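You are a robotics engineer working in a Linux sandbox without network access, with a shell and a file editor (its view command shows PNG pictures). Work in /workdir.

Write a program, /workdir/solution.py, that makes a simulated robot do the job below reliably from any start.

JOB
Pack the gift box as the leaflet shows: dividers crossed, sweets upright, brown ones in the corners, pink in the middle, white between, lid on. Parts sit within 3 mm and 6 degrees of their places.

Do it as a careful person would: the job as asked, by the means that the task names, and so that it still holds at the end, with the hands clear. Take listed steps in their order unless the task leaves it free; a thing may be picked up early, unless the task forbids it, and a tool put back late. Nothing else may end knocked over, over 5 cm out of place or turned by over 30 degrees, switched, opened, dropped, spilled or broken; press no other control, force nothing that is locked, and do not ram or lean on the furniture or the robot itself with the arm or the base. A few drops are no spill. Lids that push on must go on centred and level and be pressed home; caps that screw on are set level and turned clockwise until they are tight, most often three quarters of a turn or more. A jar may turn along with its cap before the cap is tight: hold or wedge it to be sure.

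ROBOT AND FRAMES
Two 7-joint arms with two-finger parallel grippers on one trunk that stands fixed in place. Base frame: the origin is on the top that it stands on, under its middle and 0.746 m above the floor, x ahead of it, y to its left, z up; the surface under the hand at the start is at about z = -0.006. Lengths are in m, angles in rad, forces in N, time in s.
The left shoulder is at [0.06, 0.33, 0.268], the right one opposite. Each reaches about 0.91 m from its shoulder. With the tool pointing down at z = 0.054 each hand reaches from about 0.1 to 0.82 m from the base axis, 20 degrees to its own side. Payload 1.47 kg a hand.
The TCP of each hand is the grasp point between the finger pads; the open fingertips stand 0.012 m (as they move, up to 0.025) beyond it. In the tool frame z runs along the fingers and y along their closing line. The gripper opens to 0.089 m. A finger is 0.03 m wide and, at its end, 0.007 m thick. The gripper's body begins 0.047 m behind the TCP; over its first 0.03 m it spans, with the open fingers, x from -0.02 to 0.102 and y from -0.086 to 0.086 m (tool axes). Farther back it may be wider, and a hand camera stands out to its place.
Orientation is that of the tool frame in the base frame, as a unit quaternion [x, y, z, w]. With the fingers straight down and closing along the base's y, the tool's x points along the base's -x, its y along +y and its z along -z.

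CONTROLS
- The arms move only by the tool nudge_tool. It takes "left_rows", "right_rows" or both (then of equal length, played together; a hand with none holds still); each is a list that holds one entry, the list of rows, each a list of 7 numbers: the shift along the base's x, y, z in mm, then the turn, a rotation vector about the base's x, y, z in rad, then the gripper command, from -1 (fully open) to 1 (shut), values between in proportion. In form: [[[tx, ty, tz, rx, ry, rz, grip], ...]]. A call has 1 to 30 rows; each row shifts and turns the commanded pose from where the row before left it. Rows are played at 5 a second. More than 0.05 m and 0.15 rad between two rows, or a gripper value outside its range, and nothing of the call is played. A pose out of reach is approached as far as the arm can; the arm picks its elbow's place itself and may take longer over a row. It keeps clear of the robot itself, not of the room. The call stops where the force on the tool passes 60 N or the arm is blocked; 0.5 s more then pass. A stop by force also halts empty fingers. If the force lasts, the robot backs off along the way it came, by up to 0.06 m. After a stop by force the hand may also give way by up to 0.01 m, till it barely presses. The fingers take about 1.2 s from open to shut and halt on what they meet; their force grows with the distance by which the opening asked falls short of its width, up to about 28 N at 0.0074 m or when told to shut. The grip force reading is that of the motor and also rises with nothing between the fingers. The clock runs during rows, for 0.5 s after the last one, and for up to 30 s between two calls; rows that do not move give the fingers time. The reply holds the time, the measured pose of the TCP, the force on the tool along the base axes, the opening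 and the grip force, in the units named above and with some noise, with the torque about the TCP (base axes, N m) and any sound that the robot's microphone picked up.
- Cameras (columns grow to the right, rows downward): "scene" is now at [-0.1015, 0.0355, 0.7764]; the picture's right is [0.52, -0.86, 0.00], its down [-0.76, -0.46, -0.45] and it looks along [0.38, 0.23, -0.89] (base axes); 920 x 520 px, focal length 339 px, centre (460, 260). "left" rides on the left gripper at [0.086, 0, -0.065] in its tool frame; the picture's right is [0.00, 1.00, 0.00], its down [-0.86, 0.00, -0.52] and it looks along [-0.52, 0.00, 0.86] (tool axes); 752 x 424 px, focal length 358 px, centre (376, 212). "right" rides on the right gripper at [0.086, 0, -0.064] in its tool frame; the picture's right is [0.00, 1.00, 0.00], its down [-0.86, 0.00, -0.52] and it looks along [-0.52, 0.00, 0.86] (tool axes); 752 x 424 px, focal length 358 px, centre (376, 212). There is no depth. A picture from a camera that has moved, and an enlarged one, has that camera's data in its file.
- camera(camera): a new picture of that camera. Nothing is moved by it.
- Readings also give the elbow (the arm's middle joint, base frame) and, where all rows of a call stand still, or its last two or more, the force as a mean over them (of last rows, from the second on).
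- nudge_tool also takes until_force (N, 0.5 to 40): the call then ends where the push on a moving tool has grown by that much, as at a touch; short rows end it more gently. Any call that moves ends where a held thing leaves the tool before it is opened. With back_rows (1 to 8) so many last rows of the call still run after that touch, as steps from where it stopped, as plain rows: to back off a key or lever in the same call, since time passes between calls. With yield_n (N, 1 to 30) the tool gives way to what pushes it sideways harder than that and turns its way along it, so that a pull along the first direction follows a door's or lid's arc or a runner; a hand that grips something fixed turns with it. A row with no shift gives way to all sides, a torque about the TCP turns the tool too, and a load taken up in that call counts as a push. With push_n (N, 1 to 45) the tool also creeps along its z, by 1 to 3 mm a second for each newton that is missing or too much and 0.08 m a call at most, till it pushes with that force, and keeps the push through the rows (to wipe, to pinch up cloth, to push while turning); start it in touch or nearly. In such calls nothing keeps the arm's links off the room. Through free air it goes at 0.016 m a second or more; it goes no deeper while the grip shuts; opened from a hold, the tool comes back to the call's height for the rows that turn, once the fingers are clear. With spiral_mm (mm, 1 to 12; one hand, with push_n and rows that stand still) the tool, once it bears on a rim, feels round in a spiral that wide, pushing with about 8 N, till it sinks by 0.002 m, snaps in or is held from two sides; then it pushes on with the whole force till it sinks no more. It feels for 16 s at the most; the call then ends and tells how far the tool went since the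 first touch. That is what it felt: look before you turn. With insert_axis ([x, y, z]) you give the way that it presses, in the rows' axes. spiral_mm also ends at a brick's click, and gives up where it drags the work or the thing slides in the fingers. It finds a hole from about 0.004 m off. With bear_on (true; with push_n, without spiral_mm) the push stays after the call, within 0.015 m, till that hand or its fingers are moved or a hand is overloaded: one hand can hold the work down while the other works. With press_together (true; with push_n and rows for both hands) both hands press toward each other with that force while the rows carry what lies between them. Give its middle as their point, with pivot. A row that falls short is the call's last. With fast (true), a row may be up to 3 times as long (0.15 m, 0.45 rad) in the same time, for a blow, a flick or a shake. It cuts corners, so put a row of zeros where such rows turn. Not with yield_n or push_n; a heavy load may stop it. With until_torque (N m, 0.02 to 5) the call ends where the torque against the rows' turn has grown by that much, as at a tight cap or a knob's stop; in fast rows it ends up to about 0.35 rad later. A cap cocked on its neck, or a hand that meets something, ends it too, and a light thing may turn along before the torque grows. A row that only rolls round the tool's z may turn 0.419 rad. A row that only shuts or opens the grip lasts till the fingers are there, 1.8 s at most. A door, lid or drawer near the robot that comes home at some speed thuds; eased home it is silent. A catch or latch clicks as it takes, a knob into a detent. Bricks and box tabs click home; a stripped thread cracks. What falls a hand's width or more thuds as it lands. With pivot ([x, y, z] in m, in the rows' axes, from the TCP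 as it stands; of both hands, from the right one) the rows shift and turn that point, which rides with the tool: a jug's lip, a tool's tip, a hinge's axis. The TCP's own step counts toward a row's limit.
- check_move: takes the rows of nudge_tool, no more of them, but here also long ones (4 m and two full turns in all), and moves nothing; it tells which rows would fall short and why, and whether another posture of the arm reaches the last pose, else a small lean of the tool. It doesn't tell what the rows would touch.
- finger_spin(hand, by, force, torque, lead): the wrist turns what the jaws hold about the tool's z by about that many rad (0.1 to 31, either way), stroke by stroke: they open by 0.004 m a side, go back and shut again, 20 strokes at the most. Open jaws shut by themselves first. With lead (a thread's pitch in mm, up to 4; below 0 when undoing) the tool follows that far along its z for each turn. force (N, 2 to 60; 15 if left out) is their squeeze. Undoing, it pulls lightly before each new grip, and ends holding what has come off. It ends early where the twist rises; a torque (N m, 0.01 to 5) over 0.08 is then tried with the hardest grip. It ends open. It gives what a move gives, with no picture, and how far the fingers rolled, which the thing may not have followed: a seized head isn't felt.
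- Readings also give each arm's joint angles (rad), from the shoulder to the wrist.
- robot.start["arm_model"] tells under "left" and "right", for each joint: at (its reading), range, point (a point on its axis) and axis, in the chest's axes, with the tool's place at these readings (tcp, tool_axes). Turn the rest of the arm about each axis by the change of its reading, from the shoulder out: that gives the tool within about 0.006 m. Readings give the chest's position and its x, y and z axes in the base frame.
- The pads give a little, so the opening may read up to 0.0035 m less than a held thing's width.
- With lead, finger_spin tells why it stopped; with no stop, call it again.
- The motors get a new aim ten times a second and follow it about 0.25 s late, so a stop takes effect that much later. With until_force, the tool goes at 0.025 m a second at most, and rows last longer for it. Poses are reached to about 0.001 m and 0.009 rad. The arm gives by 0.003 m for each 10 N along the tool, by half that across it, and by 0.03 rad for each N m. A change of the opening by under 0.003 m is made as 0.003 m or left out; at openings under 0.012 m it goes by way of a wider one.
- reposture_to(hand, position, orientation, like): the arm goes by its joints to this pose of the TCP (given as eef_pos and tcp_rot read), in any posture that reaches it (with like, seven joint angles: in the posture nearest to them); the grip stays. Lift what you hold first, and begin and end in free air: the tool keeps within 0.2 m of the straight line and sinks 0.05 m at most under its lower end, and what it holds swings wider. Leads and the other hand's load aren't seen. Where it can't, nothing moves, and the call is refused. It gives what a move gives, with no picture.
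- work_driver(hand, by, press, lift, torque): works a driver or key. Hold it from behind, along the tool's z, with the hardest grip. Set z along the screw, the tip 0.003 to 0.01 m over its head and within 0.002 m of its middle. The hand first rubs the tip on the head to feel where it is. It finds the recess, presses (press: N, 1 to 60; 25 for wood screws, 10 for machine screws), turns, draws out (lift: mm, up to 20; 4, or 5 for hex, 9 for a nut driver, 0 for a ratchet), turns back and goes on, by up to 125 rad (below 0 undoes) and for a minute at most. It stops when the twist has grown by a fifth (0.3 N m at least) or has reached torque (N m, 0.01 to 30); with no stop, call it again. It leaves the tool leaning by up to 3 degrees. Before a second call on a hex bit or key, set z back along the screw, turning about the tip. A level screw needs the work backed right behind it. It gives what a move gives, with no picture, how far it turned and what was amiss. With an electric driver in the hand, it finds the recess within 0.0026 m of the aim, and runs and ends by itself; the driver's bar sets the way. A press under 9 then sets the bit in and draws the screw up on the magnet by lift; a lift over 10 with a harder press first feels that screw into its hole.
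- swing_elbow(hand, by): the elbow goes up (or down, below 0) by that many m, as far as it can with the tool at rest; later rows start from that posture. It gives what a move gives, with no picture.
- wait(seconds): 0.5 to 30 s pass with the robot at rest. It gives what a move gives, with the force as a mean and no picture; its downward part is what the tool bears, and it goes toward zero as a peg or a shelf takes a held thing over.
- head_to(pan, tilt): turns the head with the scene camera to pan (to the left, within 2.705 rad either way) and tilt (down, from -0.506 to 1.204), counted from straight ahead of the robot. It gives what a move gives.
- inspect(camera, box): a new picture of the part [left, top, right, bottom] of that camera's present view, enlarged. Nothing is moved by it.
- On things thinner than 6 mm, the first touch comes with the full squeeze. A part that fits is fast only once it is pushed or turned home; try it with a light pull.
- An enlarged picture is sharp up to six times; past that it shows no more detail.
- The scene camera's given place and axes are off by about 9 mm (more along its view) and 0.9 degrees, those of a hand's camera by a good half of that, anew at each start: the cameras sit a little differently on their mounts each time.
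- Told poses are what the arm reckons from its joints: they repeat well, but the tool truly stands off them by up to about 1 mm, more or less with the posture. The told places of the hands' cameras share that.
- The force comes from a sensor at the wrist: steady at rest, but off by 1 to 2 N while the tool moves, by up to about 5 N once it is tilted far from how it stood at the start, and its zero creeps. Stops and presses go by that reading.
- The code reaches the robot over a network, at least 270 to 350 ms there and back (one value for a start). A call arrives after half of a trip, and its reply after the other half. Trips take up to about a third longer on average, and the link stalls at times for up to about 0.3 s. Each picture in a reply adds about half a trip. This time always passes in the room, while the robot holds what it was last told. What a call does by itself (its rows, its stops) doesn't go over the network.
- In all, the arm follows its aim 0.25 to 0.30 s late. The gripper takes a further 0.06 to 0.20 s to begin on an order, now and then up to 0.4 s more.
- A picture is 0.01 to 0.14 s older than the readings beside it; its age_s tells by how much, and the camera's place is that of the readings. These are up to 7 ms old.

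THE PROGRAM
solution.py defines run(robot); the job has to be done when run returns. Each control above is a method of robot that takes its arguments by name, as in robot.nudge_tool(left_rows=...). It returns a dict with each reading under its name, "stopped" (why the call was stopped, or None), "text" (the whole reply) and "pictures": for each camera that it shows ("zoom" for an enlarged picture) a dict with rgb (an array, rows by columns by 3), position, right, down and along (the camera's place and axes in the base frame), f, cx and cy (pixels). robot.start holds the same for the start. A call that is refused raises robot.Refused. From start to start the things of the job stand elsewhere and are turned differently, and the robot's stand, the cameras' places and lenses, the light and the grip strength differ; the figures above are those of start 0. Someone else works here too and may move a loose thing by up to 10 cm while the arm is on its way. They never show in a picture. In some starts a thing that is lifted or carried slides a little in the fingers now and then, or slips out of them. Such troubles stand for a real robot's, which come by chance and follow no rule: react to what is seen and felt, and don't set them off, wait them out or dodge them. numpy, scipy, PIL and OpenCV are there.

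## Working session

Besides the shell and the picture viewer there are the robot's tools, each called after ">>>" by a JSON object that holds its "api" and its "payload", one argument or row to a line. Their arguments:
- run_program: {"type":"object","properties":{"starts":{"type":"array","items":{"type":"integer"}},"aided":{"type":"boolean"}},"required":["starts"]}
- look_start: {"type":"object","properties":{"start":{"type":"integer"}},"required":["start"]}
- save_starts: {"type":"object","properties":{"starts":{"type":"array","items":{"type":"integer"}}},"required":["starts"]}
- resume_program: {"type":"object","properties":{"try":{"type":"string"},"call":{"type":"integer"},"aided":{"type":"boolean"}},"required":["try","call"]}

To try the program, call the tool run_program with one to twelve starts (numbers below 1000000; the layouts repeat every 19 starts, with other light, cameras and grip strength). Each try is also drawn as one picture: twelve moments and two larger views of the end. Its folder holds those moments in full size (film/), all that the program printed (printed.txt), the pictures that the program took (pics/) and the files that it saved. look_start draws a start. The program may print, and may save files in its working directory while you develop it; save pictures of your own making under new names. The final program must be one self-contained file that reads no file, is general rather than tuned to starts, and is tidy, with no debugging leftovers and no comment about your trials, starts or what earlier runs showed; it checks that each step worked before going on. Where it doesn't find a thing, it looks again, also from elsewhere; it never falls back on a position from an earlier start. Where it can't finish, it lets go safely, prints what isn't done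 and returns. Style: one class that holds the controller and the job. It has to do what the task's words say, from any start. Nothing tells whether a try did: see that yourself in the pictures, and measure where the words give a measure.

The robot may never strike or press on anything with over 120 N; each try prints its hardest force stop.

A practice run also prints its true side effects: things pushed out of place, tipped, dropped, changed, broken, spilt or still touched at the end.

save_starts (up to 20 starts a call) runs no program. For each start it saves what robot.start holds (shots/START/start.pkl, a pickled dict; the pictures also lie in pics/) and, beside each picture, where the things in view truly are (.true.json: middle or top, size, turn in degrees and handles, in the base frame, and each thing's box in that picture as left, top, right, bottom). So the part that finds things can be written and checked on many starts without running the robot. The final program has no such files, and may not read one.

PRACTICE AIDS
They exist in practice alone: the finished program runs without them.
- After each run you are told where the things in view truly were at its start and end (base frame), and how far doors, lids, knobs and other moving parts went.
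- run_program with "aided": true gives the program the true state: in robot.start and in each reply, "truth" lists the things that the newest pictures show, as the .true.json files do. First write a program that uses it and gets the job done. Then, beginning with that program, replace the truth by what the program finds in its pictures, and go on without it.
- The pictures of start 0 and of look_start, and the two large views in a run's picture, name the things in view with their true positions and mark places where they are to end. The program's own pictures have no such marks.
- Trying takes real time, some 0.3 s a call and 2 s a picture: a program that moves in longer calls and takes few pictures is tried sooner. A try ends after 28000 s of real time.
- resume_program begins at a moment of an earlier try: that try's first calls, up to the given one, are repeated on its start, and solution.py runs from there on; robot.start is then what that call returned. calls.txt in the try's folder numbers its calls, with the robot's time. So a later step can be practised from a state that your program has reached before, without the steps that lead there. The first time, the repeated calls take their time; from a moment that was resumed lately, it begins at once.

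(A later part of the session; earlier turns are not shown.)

```bash
cd /workdir && sed -n 380,745p dev/vision.py
```

```text
        matches = [match(view, model, pose, max(reach * share, 1.2 * MM)) for view in views]
        pose = solve(lambda p: np.concatenate([misses(m, p) for m in matches]), pose, prior, spread)
    return pose, min(support(view, model, pose) for view in views)


def best_fit(view, model, guesses, spread, reach):
    return max((fit([view], model, guess, spread, reach) for guess in guesses), key=lambda result: result[1])


def support(view, model, pose):
    edges = match(view, model, pose, 1.2 * MM)
    close = abs(edges.offset) < max(1.0, 0.8 * MM * edges.scale)
    return close.sum() / max(edges.shown, 0.6 * edges.total)


def fit_lens(views, box, fingers, opening):
    """A hand camera's errors, the box's pose and whether the views agree. The last shows the fingers."""
    jaws = SimpleNamespace(outline=lambda viewer: finger_outline(opening), contrast=black_contrast)
    prior = np.r_[np.zeros(7), box]
    spread = np.r_[[5 * MM] * 3, [0.012] * 3, 0.015, 0.02, 0.02, 0.02, 0.1, 0, 0]
    values = prior
    poses = [fit([view], BOX, box, [0.01, 0.01, 0.01, 0.03, 0.01, 0.01])[0] for view in views]
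    shifts = np.array(list(product((-10, -5, 0, 5, 10), (-10, -5, 0, 5, 10), (-10, 0, 10)))) * MM
    guesses = [fingers + pose_of(*shift) for shift in shifts @ views[-1].axes.T]
    tips, _ = best_fit(views[-1], jaws, guesses, [10 * MM] * 3 + [0.012, 0, 0], 4 * MM)
    for reach in (1.2 * MM, 1.2 * MM, 0.6 * MM):
        matches = [match(view, BOX, pose, reach) for view, pose in zip(views, poses)]
        held = match(views[-1], jaws, tips, reach)
        values = solve(lambda v: np.concatenate([misses(m, v[7:], v[:7]) for m in matches]
                                                + [misses(held, fingers, v[:7])]),
                       values, prior, spread, robust=values is not prior)
        poses, tips = [values[7:]] * len(views), fingers
        for view in views:
            view.lens = values[:7]
    agreed = all(support(view, BOX, values[7:]) > 0.5 for view in views) and support(views[-1], jaws, fingers) > 0.8
    return values[:7], values[7:], agreed


# ---------------------------------------------------------------- searching

def top_view(view, area, z, step):
    """The picture laid onto the level plane at height z, and where it covers that."""
    xs, ys = (np.arange(area[k] - area[2], area[k] + area[2], step) for k in (0, 1))
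    points = np.stack(np.broadcast_arrays(xs[:, None], ys[None, :], z), -1)
    pixels = project(view, points)
    blur = 0.4 * step * view.focal / np.linalg.norm(eye(view) - [area[0], area[1], z])
    rgb = sample(cv2.GaussianBlur(view.rgb, (0, 0), max(blur, 0.5)), pixels)
    return SimpleNamespace(rgb=rgb, covered=in_sight(view, pixels), points=points)


def summits(score, count, radius, least):
    """Indices of the highest places of a map that lie at least `radius` cells apart."""
    score = score.astype(np.float32)
    for _ in range(count):
        row, column = np.unravel_index(score.argmax(), score.shape)
        if score[row, column] < least:
            return
        yield row, column
        cv2.circle(score, (int(column), int(row)), int(radius), -1.0, -1)


def scan(view, area, z, colour, template, yaws, count, step=2 * MM):
    """Poses where a template, given as weighted regions, best matches a colour's map."""
    top = top_view(view, area, z, step)
    image = (colour(top.rgb) * top.covered).astype(np.float32)
    ticks = np.arange(-round(0.13 / step), round(0.13 / step) + 1) * step
    scores = []
    for yaw in yaws:
        x = np.cos(yaw) * ticks[:, None] + np.sin(yaw) * ticks[None, :]
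        y = np.cos(yaw) * ticks[None, :] - np.sin(yaw) * ticks[:, None]
        kernel = sum(weight * region / region.sum() for weight, region in template(abs(x) / MM, abs(y) / MM))
        scores.append(cv2.filter2D(image, -1, kernel.astype(np.float32), borderType=cv2.BORDER_CONSTANT))
    best = np.argmax(scores, axis=0)
    return [np.r_[top.points[at], yaws[best[at]], 0, 0]
            for at in summits(np.max(scores, axis=0), count, 0.028 / step, 0.15)]


def box_template(x, y):
    ring = np.maximum(x, y)
    return ((1, (ring > 70) & (ring < 75)), (-0.6, (ring > 77) & (ring < 86)), (-0.8, ring < 50))


def lid_template(x, y):
    ring, cross = np.maximum(x, y), np.minimum(x, y)
    return ((1, (ring < 78) & (cross > 11)), (-0.5, (ring > 81) & (ring < 91)), (-0.7, (ring < 78) & (cross < 8)))


def divider_template(x, y):
    return ((1, (x < 70) & (y < 1.5)), (-0.8, (x < 70) & (y > 5) & (y < 9)), (-0.4, (x > 74) & (x < 88) & (y < 4)))


TABLE_AREA = (0.3, 0.12, 0.6)
LEVEL = [0.02, 0.02, 0.008, 0.2, 0, 0]
SLIDING = [0.02, 0.02, 0, 0.2, 0, 0]


def find_square(view, area, table, model):
    """The pose of the box or the lid in the area (x, y, half width), or None."""
    template, height = (box_template, BOX_TOP) if model is BOX else (lid_template, LID_TOP)
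    yaws = np.arange(0, QUARTER, np.radians(5))
    for z in (table, table - 12 * MM, table + 12 * MM):
        for guess in scan(view, area, z + height, navy, template, yaws, 3):
            pose, _ = fit([view], model, np.r_[guess[:2], z, guess[3:]], LEVEL, 10 * MM)
            pose, share = fit([view], model, pose, LEVEL, 3 * MM)
            if share > 0.45:
                return pose
    return None


def find_fallen_lid(view, area, table):
    """The pose of the lid where it may lie on or lean against something, or None."""
    yaws, tilts = np.arange(0, QUARTER, np.radians(5)), ((0, 0), (0.25, 0), (-0.25, 0), (0, 0.25), (0, -0.25))
    guesses = [joined(top, pose_of(0, 0, 0, 0, *tilt), pose_of(z=-LID_TOP)) for z in (0.025, 0.04, 0.057)
               for top in scan(view, area, table + z, navy, lid_template, yaws, 2) for tilt in tilts]
    spread = [0.02, 0.02, 0.01, 0.2, 0.15, 0.15]
    pose, share = best_fit(view, LID, guesses, spread, 10 * MM) if guesses else (None, 0)
    return fit([view], LID, pose, spread, 2 * MM)[0] if share > 0.45 else None


def slid_to_gold(view, pose):
    """A divider's pose, slid along its length until its top edge covers the most gold."""
    ticks = np.arange(-151, 152) * MM
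    pixels = project(view, placed(pose, np.outer(ticks, [1, 0, 0]) + [0, 0, DIVIDER_HALF[2] - 0.5 * MM]))
    rgb = sample(view.rgb, pixels[None])[0]
    votes = (2 * ramp(gold(rgb), 0, 0.6) - 1) * (in_sight(view, pixels) & (lightness(rgb) > 0.3))
    sums = np.convolve(votes, np.ones(143), "valid")
    return joined(pose, pose_of(np.median(ticks[71:-71][sums > sums.max() - 0.5])))


def slid_to_corners(view, pose, reach):
    """A divider's pose, slid along its length until the gold drops off most at its corners."""
    shifts = np.arange(-reach, reach, 0.1 * MM)
    score = 0
    for end, level in product((-1, 1), (-1, 1)):
        corners = DIVIDER_HALF * [end, 0, level * 0.97] + np.outer(shifts, [1, 0, 0])
        pixels = project(view, placed(pose, [corners + [way * end * 0.5 * MM, 0, 0] for way in (-1, 1)]))
        inside, outside = yellowness(sample(view.rgb, pixels)).clip(0)
        score += np.sqrt((inside - outside).clip(0.01)) * in_sight(view, pixels[1, len(shifts) // 2])
    return joined(pose, pose_of(shifts[np.argmax(gaussian_filter1d(score, 3) - abs(shifts))]))


def find_dividers(view, area, z, spread):
    """The poses of the dividers that stand in the area with their middle at about z."""
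    found = []
    yaws = np.arange(0, np.pi, np.radians(2))
    for guess in scan(view, area, z + 8 * MM, gold, divider_template, yaws, 10, 1.5 * MM):
        guess[2] = z
        guess[[0, 1, 3]] = fit([view], DIVIDER, guess, SLIDING, 8 * MM)[0][[0, 1, 3]]
        pose, _ = fit([view], DIVIDER, slid_to_gold(view, guess), spread, 4 * MM)
        pose, share = fit([view], DIVIDER, slid_to_corners(view, pose, 5 * MM), spread, 1.2 * MM)
        beside = [[x, y, -DIVIDER_HALF[2]] for x in np.linspace(-0.06, 0.06, 13) for y in (-0.025, 0.025)]
        if share > 0.6 and navy(sample(view.rgb, project(view, placed(pose, [beside])))).mean() < 0.25:
            found.append((share, pose))
    kept = []
    for share, pose in sorted(found, key=lambda item: -item[0]):
        if all(abs(within(other, pose[:3])[1]) > 0.012 or apart(other, pose) > 0.12 for other in kept):
            kept.append(pose)
    return kept


def notch_depth(view, pose):
    """How plainly a divider's top edge is broken where the slots belong, as far as it is in sight."""
    def pixels(xs):
        points = [[[way * x * MM, 0, DIVIDER_HALF[2] - down * MM] for x in xs for down in (0, 0.5, 1)]
                  for way in (-1, 1)]
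        return project(view, placed(pose, points))

    def colours(xs):
        return np.log(sample(view.rgb, pixels(xs)).mean(1) + 0.05)

    beside = (16, 18, 30, 32)
    shown = in_sight(view, pixels(beside)).all(1)
    steps = [np.linalg.norm(colours((x - 0.7, x, x + 0.7)) - colours(beside), axis=1) for x in (22.5, 24, 25.5)]
    return (steps @ shown).max() / max(shown.sum(), 1)


def sweet_kind(view, pose):
    """'pink', 'white' or 'brown' by the colour of the ball's cap, or None."""
    cap = unit(unit(within(pose, eye(view))) + [0, 0, 0.6])
    grid = np.mgrid[-1:1:5j, -1:1:5j, -1:1:5j].reshape(3, -1).T
    rgb = sample(view.rgb, project(view, placed(pose, BALL * unit(cap + 0.4 * grid)))[None])[0]
    plain = (1 - gold(rgb)) * (1 - navy(rgb)) * (1 - pink(rgb))
    shares = {"pink": pink(rgb).mean(),
              "white": (plain * (lightness(rgb) > 0.5)).mean(),
              "brown": (plain * brown(rgb) * (rgb[:, 0] > 1.08 * rgb[:, 1])).mean()}
    kind = max(shares, key=shares.get)
    return kind if shares[kind] > 0.5 else None


def find_sweets(view, area, z):
    """(kind, pose, support) of the upright sweets in the area with their middle at about z."""
    step = 1.5 * MM
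    top = top_view(view, area, z, step)
    image = cv2.GaussianBlur(np.log(top.rgb + 0.15), (0, 0), 0.7)
    slopes = np.gradient(image, axis=(0, 1))
    score = np.zeros(image.shape[:2], np.float32)
    angles = np.linspace(0, 2 * np.pi, 20, endpoint=False)
    for cos, sin in zip(np.cos(angles), np.sin(angles)):
        across = np.linalg.norm(cos * slopes[0] + sin * slopes[1], axis=2)
        along = np.linalg.norm(cos * slopes[1] - sin * slopes[0], axis=2)
        rim = ramp(across - 1.5 * along, 0.02, 0.15) * top.covered
        score += np.max([np.roll(rim, (-round(r * cos), -round(r * sin)), (0, 1))
                         for r in np.array([14.5, 16, 17.5, 19]) * MM / step], axis=0) / len(angles)
    found = []
    for at in summits(score, 24, 0.025 / step, 0.4):
        guess = np.r_[top.points[at], 0, 0, 0]
        kind = sweet_kind(view, guess)
        if kind is None:
            continue
        guesses = [guess + pose_of(*shift) * MM for shift in ((0, 0), (4, 0), (-4, 0), (0, 4), (0, -4))]
        pose, share = best_fit(view, SWEETS[kind], guesses, [0.01, 0.01, 0.001, 0, 0, 0], 4 * MM)
        if share > 0.57:
            found.append(SimpleNamespace(kind=kind, pose=pose, share=share))
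    return sorted(found, key=lambda sweet: -sweet.share)


def slid_to_brown(view, pose):
    """A brown sweet's pose, slid level until the brown ends at its outline, and how plainly it does."""
    viewer = eye(view) - pose[:3]
    points, _, outward = np.moveaxis(hull_outline(viewer, BALL + 0.5 * MM, [(CUP_RIM, RIM_BELOW)]), 1, 0)
    image = redness(cv2.GaussianBlur(view.rgb, (0, 0), 0.7))
    usual = np.median(sample(image, project(view, pose[:3] + np.multiply.outer((0.3, 0.5, 0.7), points))))
    blur = 0.5 * MM * view.focal / np.linalg.norm(viewer)
    image = cv2.GaussianBlur(ramp(image, usual - 0.15, usual - 0.03), (0, 0), blur)
    unhidden = unit(outward[:, :2]) @ unit(viewer[:2]) < 0.7
    shifts = np.mgrid[-9:9.1:0.25, -9:9.1:0.25, :1].reshape(3, -1).T * MM
    inside, outside = (sample(image, project(view, pose[:3] + shifts[:, None] + (points + by * outward)[unhidden]))
                       for by in (-MM, MM))
    scores = (inside - outside).mean(1)
    return pose + pose_of(*shifts[scores.argmax()]), scores.max()


# ---------------------------------------------------------------- sweets that may have fallen

GRAIN = 1.5 * MM
# The ways a sweet may lie, with its axis spread evenly from straight up to straight down.
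LIES = [pose_of(yaw=wrapped(2.4 * k), pitch=np.arccos(up)) for k, up in enumerate(np.linspace(1, -1, 300))]
AXES = np.array([placed(lie, [0, 0, 1]) for lie in LIES])
# A sweet does not stay half tipped unless it leans on something.
LIE_ODDS = np.array([0.04 if lie[4] < 0.26 else -0.12 * (lie[4] < 1.19) for lie in LIES])


@cache
def sweet_drawings():
    """Where a sweet that is seen from above shows its ball and where its cup, for each lie."""
    def rings(*sizes):
        return [[radius * np.cos(a), radius * np.sin(a), z] for radius, z in sizes for a in np.arange(0, 6.3, 0.2)]

    parts = [rings(*((BALL * np.cos(a), BALL * np.sin(a)) for a in np.arange(-0.1, 1.6, 0.2))),
             rings((CUP_RIM, -RIM_BELOW), (CUP_FOOT, -FOOT_BELOW))]
    drawings = []
    for lie in LIES:
        image = np.zeros((145, 145, 2), np.float32)
        for part in (1, 0) if lie[4] < QUARTER else (0, 1):
            points = placed(lie, parts[part])
            pixels = 72 + 5 * points[:, 1::-1] / GRAIN / (1 - points[:, 2:] / 0.16)
            cv2.fillConvexPoly(image, cv2.convexHull(pixels.round().astype(np.int32)), (1 - part, part))
        drawings.append(cv2.resize(image, (29, 29), interpolation=cv2.INTER_AREA))
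    return np.reshape(drawings, (len(LIES), -1, 2)).T.copy()


def likeness(view, centres):
    """How well an enlarged view bears out a sweet, for each kind, centre and lie."""
    middle = centres.mean(0)
    sight = eye(view) - middle
    facing = pose_of(*middle, np.arctan2(sight[1], sight[0]), np.arccos(unit(sight)[2]))
    grid = np.stack(np.mgrid[-137.5:138, -137.5:138, :1], -1)[:, :, 0]
    pixels = project(view, placed(facing, grid * GRAIN / 4))
    rgb = sample(cv2.GaussianBlur(view.rgb, (0, 0), 1.0), pixels)
    rough, rgb = flecked(rgb), cv2.blur(rgb, (3, 3))

    def rated(fitting, drawings):
        votes = cv2.resize((2 * fitting - 1) * in_sight(view, pixels), (69, 69), interpolation=cv2.INTER_AREA)
        return sliding_window_view(votes.astype(np.float32), (29, 29)).reshape(41 * 41, -1) @ drawings

    balls, cups = sweet_drawings()
    scores = np.array([rated(model.colour(rgb) * (rough + model.distinct * (1 - rough)), balls)
                       for model in SWEETS.values()])
    scores += rated(brown(rgb) * (1 - 0.4 * rough), cups)
    local = within(facing, centres)
    shifts = (local[:, :2] / (1 - local[:, 2:] / np.linalg.norm(sight)) / GRAIN).round().clip(-20, 20)
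    lies = (AXES @ turned(*facing[3:]) @ AXES.T).argmax(1)
    return scores[:, :, lies][:, (shifts.astype(int) + 20) @ [41, 1]] / (balls + cups)[:, 0].sum()


def recognise(views, spot):
    """The kind and the pose of the sweet that the first of some enlarged views shows at a spot, or None."""
    steps = np.mgrid[-12:13:1.5, -12:13:1.5, -8:27:1.5].reshape(3, -1).T * MM
    for _ in range(2):
        ray = eye(views[0]) - spot[:3]
        centres = spot[:3] + steps * [1, 1, 0] + steps[:, 2:] * ray / ray[2]
        scores = np.mean([likeness(view, centres) for view in views], axis=0) + LIE_ODDS
        kind, centre, lie = np.unravel_index(scores.argmax(), scores.shape)
        if abs(steps[centre, :2]).max() < 10 * MM:
            break
        spot = spot + pose_of(*steps[centre, :2])
    sweet = SimpleNamespace(kind=list(SWEETS)[kind], pose=LIES[lie] + pose_of(*centres[centre]),
                            upright=LIES[lie][4] < 0.75, share=scores.max())
    if sweet.upright:
        sweet.pose, _ = fit(views, SWEETS[sweet.kind], pose_of(*centres[centre]), [3 * MM] * 3 + [0] * 3, 3 * MM)
    return sweet if sweet.share > 0.2 else None


def sweet_spots(view, area, z):
    """Where in the area there seem to be sweets, upright or not."""
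    spots = [sweet.pose for sweet in find_sweets(view, area, z)]
    top = top_view(view, area, z, 2 * MM)
    colour = ((brown(top.rgb) + pink(top.rgb)) * top.covered).astype(np.float32)
    blobs = cv2.GaussianBlur(colour, (0, 0), 3.5) - 0.7 * cv2.GaussianBlur(colour, (0, 0), 12)
    others = [pose_of(*top.points[at]) for at in summits(blobs, 16, 12, 0.35)]
    return spots + [other for other in others if all(apart(other, spot) > 0.025 for spot in spots)]


# ---------------------------------------------------------------- dividers that have fallen

CORNERS = np.array(list(product((-1, 1), repeat=3)))


def blot(image, view, pose, half):
    """Clears the part of a view's map that a block covers."""
    pixels = project(view, placed(pose, CORNERS * half))
    cv2.fillConvexPoly(image, cv2.convexHull(pixels.round().astype(np.int32)), 0)


def covered_votes(views, maps, poses):
    """For each of many poses, the sum of the votes that a divider would cover in the views."""
    turns = Rotation.from_euler("ZYX", poses[:, 3:]).as_matrix()
    face = np.mgrid[-1:1:17j, :1, -0.95:0.95:5j].reshape(3, -1).T * DIVIDER_HALF
    points, sums = poses[:, None, :3] + face @ turns.transpose(0, 2, 1), []
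    for view, votes in zip(views, maps):
        sight = np.einsum("ni,nij->nj", eye(view) - poses[:, :3], turns)
        size = abs(sight) @ [0, 1, 0.2] / np.linalg.norm(sight, axis=1) ** 3
        sums.append(size * sample(votes, project(view, points)).mean(1))
    return np.sum(sums, axis=0)


def most_golden_pose(views, maps, points):
    """The divider's pose that covers the most votes, bred from lines through pairs of golden points."""
    random = np.random.default_rng(0)
    first, second = random.choice(points, (2, 3000))
    way = unit(second - first)
    poses = np.c_[(first + second) / 2, np.arctan2(way[:, 1], way[:, 0]), -np.arcsin(way[:, 2]),
                  random.uniform(-QUARTER, QUARTER, len(way))]
    for scatter in np.geomspace(1, 0.05, 24):
        best = poses[np.argsort(-covered_votes(views, maps, poses))[:40]]
        steps = random.normal(size=(40, 40, 6)) * [0.008, 0.008, 0.008, 0.1, 0.15, 0.8] * scatter
        poses = np.r_[best, (best + steps * random.uniform(0, 1, (40, 40, 1))).reshape(-1, 6)]
    return poses[0]


def any_dividers(views, area, table, known):
    """The poses of the dividers in an area, however they lie, but for some known ones."""
    maps = [((2 * gold(view.rgb) - 1) * view.clear).astype(np.float32) for view in views]
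    points = np.mgrid[-1:1:100j, -1:1:100j, 0:1:30j].reshape(3, -1).T * [area[2], area[2], 0.08] + [*area[:2], table]
    for _ in range(6):
        for view, votes in zip(views, maps):
            for pose in known:
                blot(votes, view, pose, DIVIDER_HALF + 1.5 * MM)
            pixels = project(view, points)
            points = points[in_sight(SimpleNamespace(clear=votes), pixels)]
        if len(points) < 30:
            return
        pose = most_golden_pose(views, [cv2.GaussianBlur(votes, (0, 0), 2) for votes in maps], points)
        pose, share = fit(views, DIVIDER, pose, [5 * MM] * 3 + [0.05, 0.1, 0.3], 3 * MM)
        known = [pose]
        yield pose, share
```

```bash
cd /workdir && ls; ls -d */089* 2>/dev/null | head -20; cat dev/debug.py; cat dev/opt.py dev/d4.py; cat dev/x4.py dev/mkres.py dev/lg.py
```

```text
debug.txt
dev
pics
runs
shots
solution.py
start0
runs/089_start317
runs/089_start318
runs/089_start320
runs/089_start322
runs/089_start324
runs/089_start325
runs/089_start326
runs/089_start329
runs/089_start330
runs/089_start332
runs/089_start335
runs/089_start339


# ================= debug tail
import sys, pickle, traceback
np.set_printoptions(precision=2, suppress=True, linewidth=200)
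_LOG = []
_OUT = open('debug.txt', 'w'); _print = print
def print(*a, **k):
    _print(*a, file=_OUT, flush=True, **k)
    if str(a[0]).startswith(('Traceback', 'RESULT')) and 'DROP' not in str(a[-1]): _print(*a)
    if str(a[0]).startswith('Not done'): _print(a[0])
def _p(p): return None if p is None else np.r_[p[:3] * 1000, np.degrees(p[3:])].round(1).tolist()
_fit = fit
def fit(views, model, prior, spread, *a, **k):
    r = _fit(views, model, prior, spread, *a, **k)
    fr = sys._getframe(1)
    if fr.f_code.co_qualname.startswith('BoxPacker') and fr.f_code.co_name != 'offset':
        name = [n for n, m in dict(BOX=BOX, LID=LID, DIV=DIVIDER, **SWEETS).items() if m is model] or ['?']
        print('    fit', fr.f_code.co_name, name[0], _p(r[0]), 'd', _p(r[0] - prior), round(float(r[1]), 2))
        _LOG[-1].setdefault('fits', []).append((name[0], np.array(prior), r[0], views[0].origin, views[0].axes))
    return r
_bf = best_fit
def best_fit(view, model, guesses, *a):
    r = _bf(view, model, guesses, *a); fr = sys._getframe(1)
    if 'self' in fr.f_locals:
        name = [n for n, m in dict(BOX=BOX, LID=LID, DIV=DIVIDER, **SWEETS).items() if m is model] or ['?']
        print('    fit', fr.f_code.co_name, name[0], _p(r[0]), 'd', _p(r[0] - guesses[0]), round(float(r[1]), 2))
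        _LOG[-1].setdefault('fits', []).append((name[0], np.array(guesses[0]), r[0], view.origin, view.axes))
    return r
_fl = fit_lens
def fit_lens(*a):
    r = _fl(*a); print('    lens', _p(r[0][:6]), round(r[0][6], 4), _p(r[1]), r[2]); return r
class _Robot:
    def __init__(s, r): s.r = r; s.start = r.start; s.Refused = r.Refused; s.n = 0; s.job = None
    def __getattr__(s, name):
        def call(**k):
            s.n += 1
            r = getattr(s.r, name)(**k)
            if r.get('pictures'):
                fr = sys._getframe(2); cam = k.get('camera'); j = s.job
                e = dict(n=s.n, cam=cam, where=fr.f_code.co_name, line=fr.f_lineno, truth=r.get('truth'), lens=j.lens.get(cam), box=j.box, table=j.table,
                         state=pickle.dumps({k: getattr(j, k) for k in ('dividers_in', 'packed', 'vacated', 'spilt', 'in_doubt', 'rack_place', 'height_error', 'lid_place', 'mishap')}), zoom=name == 'inspect',
                         hand=j.hand_pose(cam) if cam in SIDE else None, opening=j.opening(cam) if cam in SIDE else None)
                _LOG.append(e); print('   look', len(_LOG) - 1, 'call', s.n, cam, e['where'])
            if name == 'nudge_tool' and 'short' in r['text']: print('   FELL call', s.n, [l for l in r['text'].split('\n') if 'short' in l][0][:260])
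            if r.get('stopped') and 'as much as was asked' not in r['stopped']:
                print('   STOPPED call', s.n, r['stopped'])
            if name == 'check_move' and 'every row' not in r['text']: print('   check', list(k), r['text'][:130].replace('\n', ' '))
            for line in r['text'].split('\n'):
                if 'sound' in line or 'heard' in line or 'thud' in line: print('   SOUND call', s.n, line)
            return r
        return call
def _rel(truth):
    box = [t for t in truth or [] if t['name'] == 'gift box']
    if not box: return 'no truth'
    b = pose_of(*box[0]['centre'][:2], box[0]['foot_top_z'][0], wrapped(np.radians(box[0]['yaw']), QUARTER)); out = []
    for t in truth:
        p = within(b, t['centre']) * 1000; z = round((t['foot_top_z'][0] - b[2]) * 1000); n = t['name'].split()[-1 if 'sweet' not in t['name'] else 0][:4]
        if n in ('box', 'leaf'): continue
        if abs(p[:2]).max() > 75:
            if t['tilt'] > 3: out.append('%s@%s t%d!' % (n, t['centre'], t['tilt']))
            continue
        e = wrapped(p[:2], 48 if 'sweet' in t['name'] else 24)
        out.append('%s %.1f z%d%s' % (n, np.hypot(*e), z, ' t%d' % t['tilt'] if t['tilt'] else ''))
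    return '; '.join(out)
def _wrap(name):
    f = getattr(BoxPacker, name)
    def g(self, *a, **k):
        if name in _TOP: print('>>', name, [x for x in a if isinstance(x, (str, int)) or x.__class__ is tuple and isinstance(x[0], int)], 'call', self.robot.n, 't', self.readings['time_s'])
        r = f(self, *a, **k)
        if name == 'choose' and r: print('  plan', r.hand, _p(r.thing), _p(r.grip), _p(r.place))
        elif name == 'examine':
            T = [t for t in _LOG[-2]['truth'] or [] if t['name'].endswith('sweet')]; t = min(T, key=lambda t: apart(t['centre'], r.pose if r else a[0]), default=None)
            print('  examined', r and (r.kind, _p(r.pose), round(float(r.share), 2), len(r.neighbours)), t and (t['name'][:4], t['centre'], t['tilt']))
        elif name == 'offset': print('  OFFSET', sys._getframe(1).f_code.co_name, a[0], (r * 1000).round(1), 'hand', ((turned(self.box[3] - self.aim[a[1]][3]) @ np.r_[r.clip(-1, 1), 0])[:2] * 1000).round(1))
        elif name == 'strays': print('  strays', [(_p(p), round(float(s), 2)) for p, s in r[1] if s > .3])
        elif name == 'drive':
            if not r and 'until_force' not in k: print('   SHORT call', self.robot.n, a[0], _p(a[1]), _p(self.hand_pose(a[0])))
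        elif name == 'feel':
            if r: print('   touch call', self.robot.n, _p(self.hand_pose(a[0]) - a[1])[:3], self.readings[a[0] + '_ft_force'], self.readings[a[0] + '_moment'])
        elif name == 'settle':
            e = self.hand_pose(a[0]) - a[1]; e[3] = wrapped(e[3]); print('    settle', _p(e), 'jaw %.1f/%.1f' % (self.opening(a[0]) * 1000, self.readings[a[0] + '_grasp_force']))
        elif name == 'set_jaw': print('    jaw %.1f -> %.1f/%.1f' % (a[1] * 1000, self.opening(a[0]) * 1000, self.readings[a[0] + '_grasp_force']))
        elif name == 'trouble_with':
            if r: print('RESULT trouble', a[0].__name__, [x for x in a[1:] if isinstance(x, (str, int)) or x.__class__ is tuple and isinstance(x[0], int)], 'call', self.robot.n, r)
        elif name == 'attempt' and _LOG: print('   TRUTH', _rel(_LOG[-1]['truth']))
        return r
    g.__name__ = name
    setattr(BoxPacker, name, g)
_TOP = [n for n in vars(BoxPacker) if n.split('_')[0] in ('pack', 'put', 'calibrate', 'take', 'line', 'recover', 'stand', 'centre', 'lower', 'press', 'check', 'draw', 'shift', 'free', 'fallen', 'pick', 'strays') or n == 'hand_over']
for _n in _TOP + ['choose', 'drive', 'settle', 'feel', 'set_jaw', 'trouble_with', 'attempt', 'examine', 'offset']: _wrap(_n)
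def run(robot):
    r = _Robot(robot); r.job = BoxPacker(r)
    try:
        _main(r.job)
    except Exception:
        print(traceback.format_exc())
    print('END t', r.job.readings['time_s'], 'calls', r.n)
    pickle.dump(_LOG, open('log.pkl', 'wb'))
def _main(job):
    job.begin(); job.work()
_SEED = 2; _SKIP = False; _DROPS = lambda name, rng: int('sweet' in name and rng.random() < .4)
def _main(j):
    rng = np.random.default_rng(int(j.robot.start['pictures']['scene']['rgb'][::40, ::40].sum()) + _SEED)
    travel, pend, done = j.travel, j.pending, Counter()
    def tr(h, goal, **k):
        name = (j.pending() or [[""]])[0][0]
        if j.load is not None and sys._getframe(1).f_code.co_name in ('line_up', 'put_lid') and done[name] < _DROPS(name, rng):
            done[name] += 1; f = rng.uniform(.03, .97); j.rise(h, TRAVEL_HEIGHT + BOX_TOP * (j.lid_place is not None))
            g = j.unwound(h, goal); g[2] = j.aim[h][2]
            rows = j.rows(h, j.aim[h], g, .035); rows = rows[:int(f * len(rows)) + 1]
            j.jaw[h] = j.opening(h) + .012
            for r in rows[-2:]: r[6] = j.grip_command(h)
            j.play(h, rows); j.play(h, []); j.aim[h] = j.unwound(h, j.hand_pose(h))
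            raise RuntimeError('DROP %.2f' % f)
        return travel(h, goal, **k)
    j.travel = tr
    if _SKIP: j.pending = lambda: [s for s in pend() if 'sweet' not in s[0]]
    j.begin(); j.work()
    j.look_at(j.box, .12); print("RESULT", _rel(_LOG[-1]["truth"])); [j.park(h) for h in SIDE]; j.robot.head_to(pan=2.7, tilt=-.5)
def _main(j):
    _resume(j); j.work()
    h = 'right'; j.look_at(j.box, .12); print('RESULT', _rel(_LOG[-1]['truth']))
    for h in SIDE: j.park(h)
    j.robot.head_to(pan=2.7, tilt=-.5)
# mkres.py RUN[:CALL]... -> dev/res.py holding the job's state at these moments (for resume_program)
from lg import *
S={}
for a in sys.argv[1:]:
    pat,_,call=a.partition(':')
    for r in runs(pat):
        calls=[l.split() for l in open(r.d+'/calls.txt') if l[0].isdigit()]
        n=int(call) if call else max(int(c[0]) for c in calls if c[3]=='nudge_tool')
        L=[e for e in r.log if e['n']<=n+1]; lens={e['cam']:e['lens'].tolist() for e in L if e['lens'] is not None}
        st=[e['state'] for e in L if 'state' in e]
        T=list({tuple(np.round(t['centre'],2)):t['centre'] for e in r.log if e['where']=='survey' for t in e['truth'] or [] if t['name'].endswith('sweet')}.values())
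        H=[e for e in r.log if e['cam']=='scene' and e['where']=='_main']
        V=[t['centre'] for t in H[0]['truth'] if t['name'].endswith('sweet') and t['centre'] not in T] if H else []
        S[float([c for c in calls if int(c[0])==n][0][1])]=dict(lens=lens,box=L[-1]['box'].tolist(),table=float(L[-1]['table']),T=T,V=V,L=[(lambda a,f:np.r_[np.array(a[:3])/1000,np.radians(a[3:]),f].tolist())(eval(l[9:].split(']')[0]+']'),float(l.split(']')[1].split()[0])) for l in open(r.d+'/debug.txt') if l.startswith('    lens') and 'True' in l],state=st[-1] if st else None,plan=[eval(l.split(' ',4)[4].split(']')[0]+']') for l in open(r.d+'/debug.txt') if l.startswith('  plan')][-1])
        print(r.d,n)
open('dev/res.py','w').write('''
_STATES = %r
def _resume(j):
    s = _STATES[min(_STATES, key=lambda t: abs(t - j.readings['time_s']))]
    j.lens = {k: np.array(v) for k, v in s['lens'].items()}; j.box = np.array(s['box']); j.table = s['table']; j.box_lost = False
    for h in SIDE: j.jaw[h] = j.opening(h); j.aim[h] = j.unwound(h, j.hand_pose(h))
    j.robot.start['pictures'] = j.robot.r.camera(camera='scene')['pictures']
    if s['state']: vars(j).update(pickle.loads(s['state']))
    return s
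''' % S)
import pickle,glob,json,sys,time
from vision import *
import vision
from tv import overlay,err
np.set_printoptions(precision=2,suppress=True,linewidth=200)
def P(p): return None if p is None else np.r_[p[:3]*1000,np.degrees(p[3:])].round(1).tolist()
class Run:
    def __init__(s,pat):
        s.d=sorted(glob.glob('runs/'+pat))[-1]; s.log=pickle.load(open(s.d+'/log.pkl','rb'))
        s.fs=[f for f in sorted(glob.glob(s.d+'/pics/*.png'),key=lambda f:int(f.split('/')[-1].split('_')[0])) if '/000_' not in f][-len(s.log):]
    def pic(s,i):
        j=json.load(open(s.fs[i][:-3]+'json')); j['rgb']=cv2.imread(s.fs[i])[...,::-1]; return j
    def view(s,i):
        e=s.log[i]; l=e['lens']; v=make_view(s.pic(i),np.zeros(7) if l is None else l)
        if l is not None: hide_fingers(v,e['hand'],e['opening'])
        return v
def runs(pat): return [Run(d[5:]) for d in sorted(glob.glob('runs/'+pat)) if glob.glob(d+'/log.pkl')]
```

```bash
cd /workdir && grep -v '^   look\|settle\|    fit' runs/089_start332/debug.txt | cut -c1-220 | sed -n 1,130p
```

```text
>> calibrate ['right'] call 8 t 17.6
    lens [0.8, 3.5, -8.4, 0.4, 0.0, -0.2] -0.0043 [304.8, 21.2, -7.5, 16.1, 0.0, 0.0] True
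   TRUTH no truth
>> calibrate ['left'] call 18 t 41.4
    lens [1.6, 3.2, -0.1, 0.3, 0.2, 0.7] -0.0052 [304.1, 21.1, -7.6, 16.1, 0.0, 0.0] True
   TRUTH no truth
>> pack_divider [0] call 29 t 73.2
>> take_from_rack [True] call 29 t 73.2
  plan left [345.3, 215.6, 9.4, 82.5, 0.0, 0.0] [0.0, 0.0, -7.0, 0.0, 0.0, 0.0] [24.0, 0.0, 15.0, 90.0, 0.0, 0.0]
  plan left [348.5, 223.5, 9.4, 82.5, 0.0, 0.0] [0.0, 0.0, -7.0, 0.0, 0.0, 0.0] [24.0, 0.0, 15.0, 90.0, 0.0, 0.0]
>> take [0] call 39 t 99.4
    jaw 0.0 -> 2.4/24.3
>> line_up [] call 45 t 112.2
   STOPPED call 46 stopped in row 6 (left hand): the held thing left the tool; the commanded pose is now the measured one
RESULT trouble pack_divider [0] call 47 it slipped out of the fingers
>> recover [] call 47 t 115.6
    jaw 20.0 -> 20.1/0.0
   TRUTH no truth
>> pack_divider [0] call 48 t 117.5
>> fallen_divider [True] call 48 t 117.5
>> strays [] call 48 t 117.5
  strays [([357.4, 221.8, 11.3, -97.4, 0.1, 87.9], 0.86), ([391.6, 211.3, 14.3, 82.3, -0.0, -11.3], 0.47)]
>> strays [] call 54 t 124.5
  strays [([358.2, 222.0, 10.2, 82.6, -0.0, -88.2], 0.87), ([438.5, 212.0, 11.2, 82.5, -0.2, -8.7], 0.58)]
>> pick_up_divider [] call 60 t 136.0
  plan left [358.2, 222.0, 10.2, 82.6, -0.0, -0.0] [-60.0, 0.0, -6.0, 0.0, 0.0, 0.0] [24.0, 0.0, 15.0, 90.0, 0.0, 0.0]
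>> take [] call 62 t 141.2
   touch call 67 [0.3, 0.2, 3.7] [-0.3, -0.2, 0.5] [0.01, -0.07, 0.01]
   STOPPED call 69 stopped in row 3 (left hand): the held thing left the tool; the commanded pose is now the measured one
    jaw 20.0 -> 19.7/0.0
RESULT trouble pack_divider [0] call 70 the fingers closed on nothing
>> recover [] call 70 t 156.3
    jaw 32.0 -> 31.6/0.0
   TRUTH no truth
>> pack_divider [0] call 72 t 160.4
>> fallen_divider [True] call 72 t 160.4
>> strays [] call 72 t 160.4
  strays [([367.0, 220.9, 11.1, -96.1, 0.1, 88.8], 0.91)]
>> strays [] call 78 t 167.2
  strays [([367.7, 220.7, 10.7, -96.1, 0.1, -91.1], 0.86), ([441.4, 210.6, 11.9, 82.0, -0.2, -7.2], 0.58)]
>> pick_up_divider [] call 84 t 178.6
  plan left [367.7, 220.7, 10.7, 83.9, -0.1, 0.0] [-60.0, 0.0, -6.0, 0.0, 0.0, 0.0] [24.0, 0.0, 15.0, 90.0, 0.0, 0.0]
>> take [] call 86 t 183.7
   touch call 88 [1.1, -0.9, 8.1] [-0.5, -0.7, 0.9] [0.03, -0.11, 0.01]
RESULT trouble pack_divider [0] call 88 the fingers met something
>> recover [] call 88 t 189.1
   TRUTH no truth
>> pack_divider [0] call 89 t 191.4
>> fallen_divider [True] call 89 t 191.4
>> strays [] call 89 t 191.4
  strays [([367.0, 220.7, 11.6, 83.9, -0.1, 91.3], 0.88)]
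>> strays [] call 95 t 198.2
  strays [([367.8, 220.9, 10.7, -96.1, 0.1, 88.5], 0.86), ([441.7, 210.9, 11.7, -98.0, 0.2, 7.3], 0.58)]
>> pick_up_divider [] call 101 t 209.5
  plan left [367.8, 220.9, 10.7, -96.1, 0.1, 0.0] [-60.0, 0.0, -6.0, 0.0, 0.0, 0.0] [24.0, 0.0, 15.0, 270.0, 0.0, 0.0]
>> take [] call 104 t 220.1
   touch call 109 [0.6, 0.7, 3.2] [0.0, -0.1, 0.3] [0.03, 0.0, 0.01]
    jaw 20.0 -> 22.1/17.6
>> hand_over [] call 113 t 238.9
   STOPPED call 115 stopped in row 10 (left hand): the held thing left the tool; the commanded pose is now the measured one
   SOUND call 115 heard: thud
RESULT trouble pack_divider [0] call 116 it slipped out of the fingers
>> recover [] call 116 t 246.5
    jaw 32.0 -> 31.6/0.1
   TRUTH no truth
>> pack_divider [0] call 117 t 248.3
>> fallen_divider [True] call 117 t 248.3
>> strays [] call 117 t 248.3
  strays [([347.2, 26.5, 22.6, 145.5, 22.3, -64.5], 0.49)]
>> strays [] call 125 t 261.1
  strays [([346.5, 25.9, 20.8, 145.0, 16.0, 68.6], 0.94), ([397.5, 202.6, 13.2, 81.1, 0.7, -6.3], 0.42)]
>> pick_up_divider [] call 131 t 271.6
  plan right [346.5, 25.9, 20.8, -35.0, -16.0, 0.0] [-60.0, 0.0, -6.0, 0.0, 0.0, 0.0] [24.0, 0.0, 15.0, 270.0, 0.0, 0.0]
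>> take [] call 136 t 290.8
   touch call 141 [0.1, 0.5, 2.7] [0.0, 0.5, 0.4] [-0.07, 0.02, -0.01]
    jaw 20.0 -> 22.4/16.3
   STOPPED call 144 stopped in row 3 (right hand): the held thing left the tool; the commanded pose is now the measured one
RESULT trouble pack_divider [0] call 145 it slipped out of the fingers
>> recover [] call 145 t 307.1
    jaw 31.2 -> 31.3/0.0
   TRUTH no truth
>> pack_divider [0] call 147 t 311.2
>> fallen_divider [True] call 147 t 311.2
>> strays [] call 147 t 311.2
  strays [([332.4, 22.8, -0.9, -42.8, 0.1, -82.4], 0.77)]
>> strays [] call 153 t 318.6
  strays [([330.3, 22.6, -6.6, 137.3, 0.1, -52.6], 0.45)]
>> strays [] call 159 t 329.6
  strays [([449.0, 208.9, 9.0, 80.6, 1.3, -11.3], 0.6)]
>> strays [] call 165 t 339.1
  strays []
>> strays [] call 174 t 362.7
  strays [([330.3, 24.3, -3.0, 137.6, -1.0, -86.9], 0.86), ([373.2, 159.4, 77.2, -98.6, 0.1, 24.5], 0.38)]
>> strays [] call 180 t 372.2
  strays [([330.8, 24.4, -5.2, -42.4, 1.2, 88.9], 0.85)]
>> pick_up_divider [] call 186 t 383.7
  plan right [330.8, 24.4, -5.2, -42.4, 1.2, -0.0] [-15.0, 0.0, -6.0, 0.0, 0.0, 0.0] [24.0, 0.0, 15.0, 270.0, 0.0, 0.0]
>> take [] call 192 t 404.8
   touch call 194 [-0.1, 0.4, 8.2] [0.0, 0.1, 0.5] [-0.04, 0.02, 0.0]
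RESULT trouble pack_divider [0] call 194 the fingers met something
>> recover [] call 194 t 410.6
   TRUTH no truth
>> pack_divider [0] call 195 t 413.0
>> fallen_divider [True] call 195 t 413.0
>> strays [] call 195 t 413.0
  strays [([331.5, 24.1, -1.2, 137.3, 0.2, 83.0], 0.79)]
>> strays [] call 201 t 420.3
  strays [([330.4, 22.9, -7.4, -42.7, -0.1, 53.4], 0.44)]
>> strays [] call 207 t 431.1
  strays []
>> strays [] call 213 t 440.6
  strays [([330.7, 24.1, -5.3, 137.3, 0.2, -62.6], 0.56)]
>> strays [] call 220 t 452.6
  strays [([330.6, 22.8, -6.9, -42.7, -0.2, 53.0], 0.42)]
>> take_from_rack [True] call 226 t 462.4
  plan left [307.9, 220.4, 9.4, 81.7, 0.0, 0.0] [0.0, 0.0, -7.0, 0.0, 0.0, 0.0] [24.0, 0.0, 15.0, 90.0, 0.0, 0.0]
  plan left [311.5, 228.3, 9.4, 81.7, 0.0, 0.0] [0.0, 0.0, -7.0, 0.0, 0.0, 0.0] [24.0, 0.0, 15.0, 90.0, 0.0, 0.0]
>> take [0] call 236 t 485.0
    jaw 0.0 -> 2.4/24.5
>> line_up [] call 244 t 500.2
>> lower_in ['left'] call 254 t 515.3
   touch call 255 [0.3, -1.1, 7.5] [-0.7, -0.3, -0.2] [0.04, -0.1, 0.01]
   touch call 256 [0.3, -0.3, 7.4] [-0.8, -0.4, -0.3] [0.06, -0.13, 0.01]
    jaw 14.0 -> 13.9/0.0
>> press_divider ['left'] call 258 t 527.5
   touch call 265 [1.1, -0.1, 8.7] [-0.6, -0.2, 0.0] [0.05, -0.09, 0.01]
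   TRUTH no truth
>> pack_divider [1] call 265 t 538.7
>> take_from_rack [True] call 265 t 538.7
RESULT trouble pack_divider [1] call 305 no divider with its slots up is to be seen
```

```bash
cd /workdir && grep -l 'strays' runs/0[5-9]*/debug.txt | sed 's/\/debug.txt//' | tr '\n' ' '
```

```text
runs/066_start11 runs/068_start22 runs/069_start15 runs/069_start17 runs/069_start20 runs/069_start28 runs/069_start32 runs/069_start37 runs/070_start192 runs/070_start198 runs/070_start205 runs/073_start28 runs/073_start98 runs/089_start326 runs/089_start332 # Notes (dev only)
```

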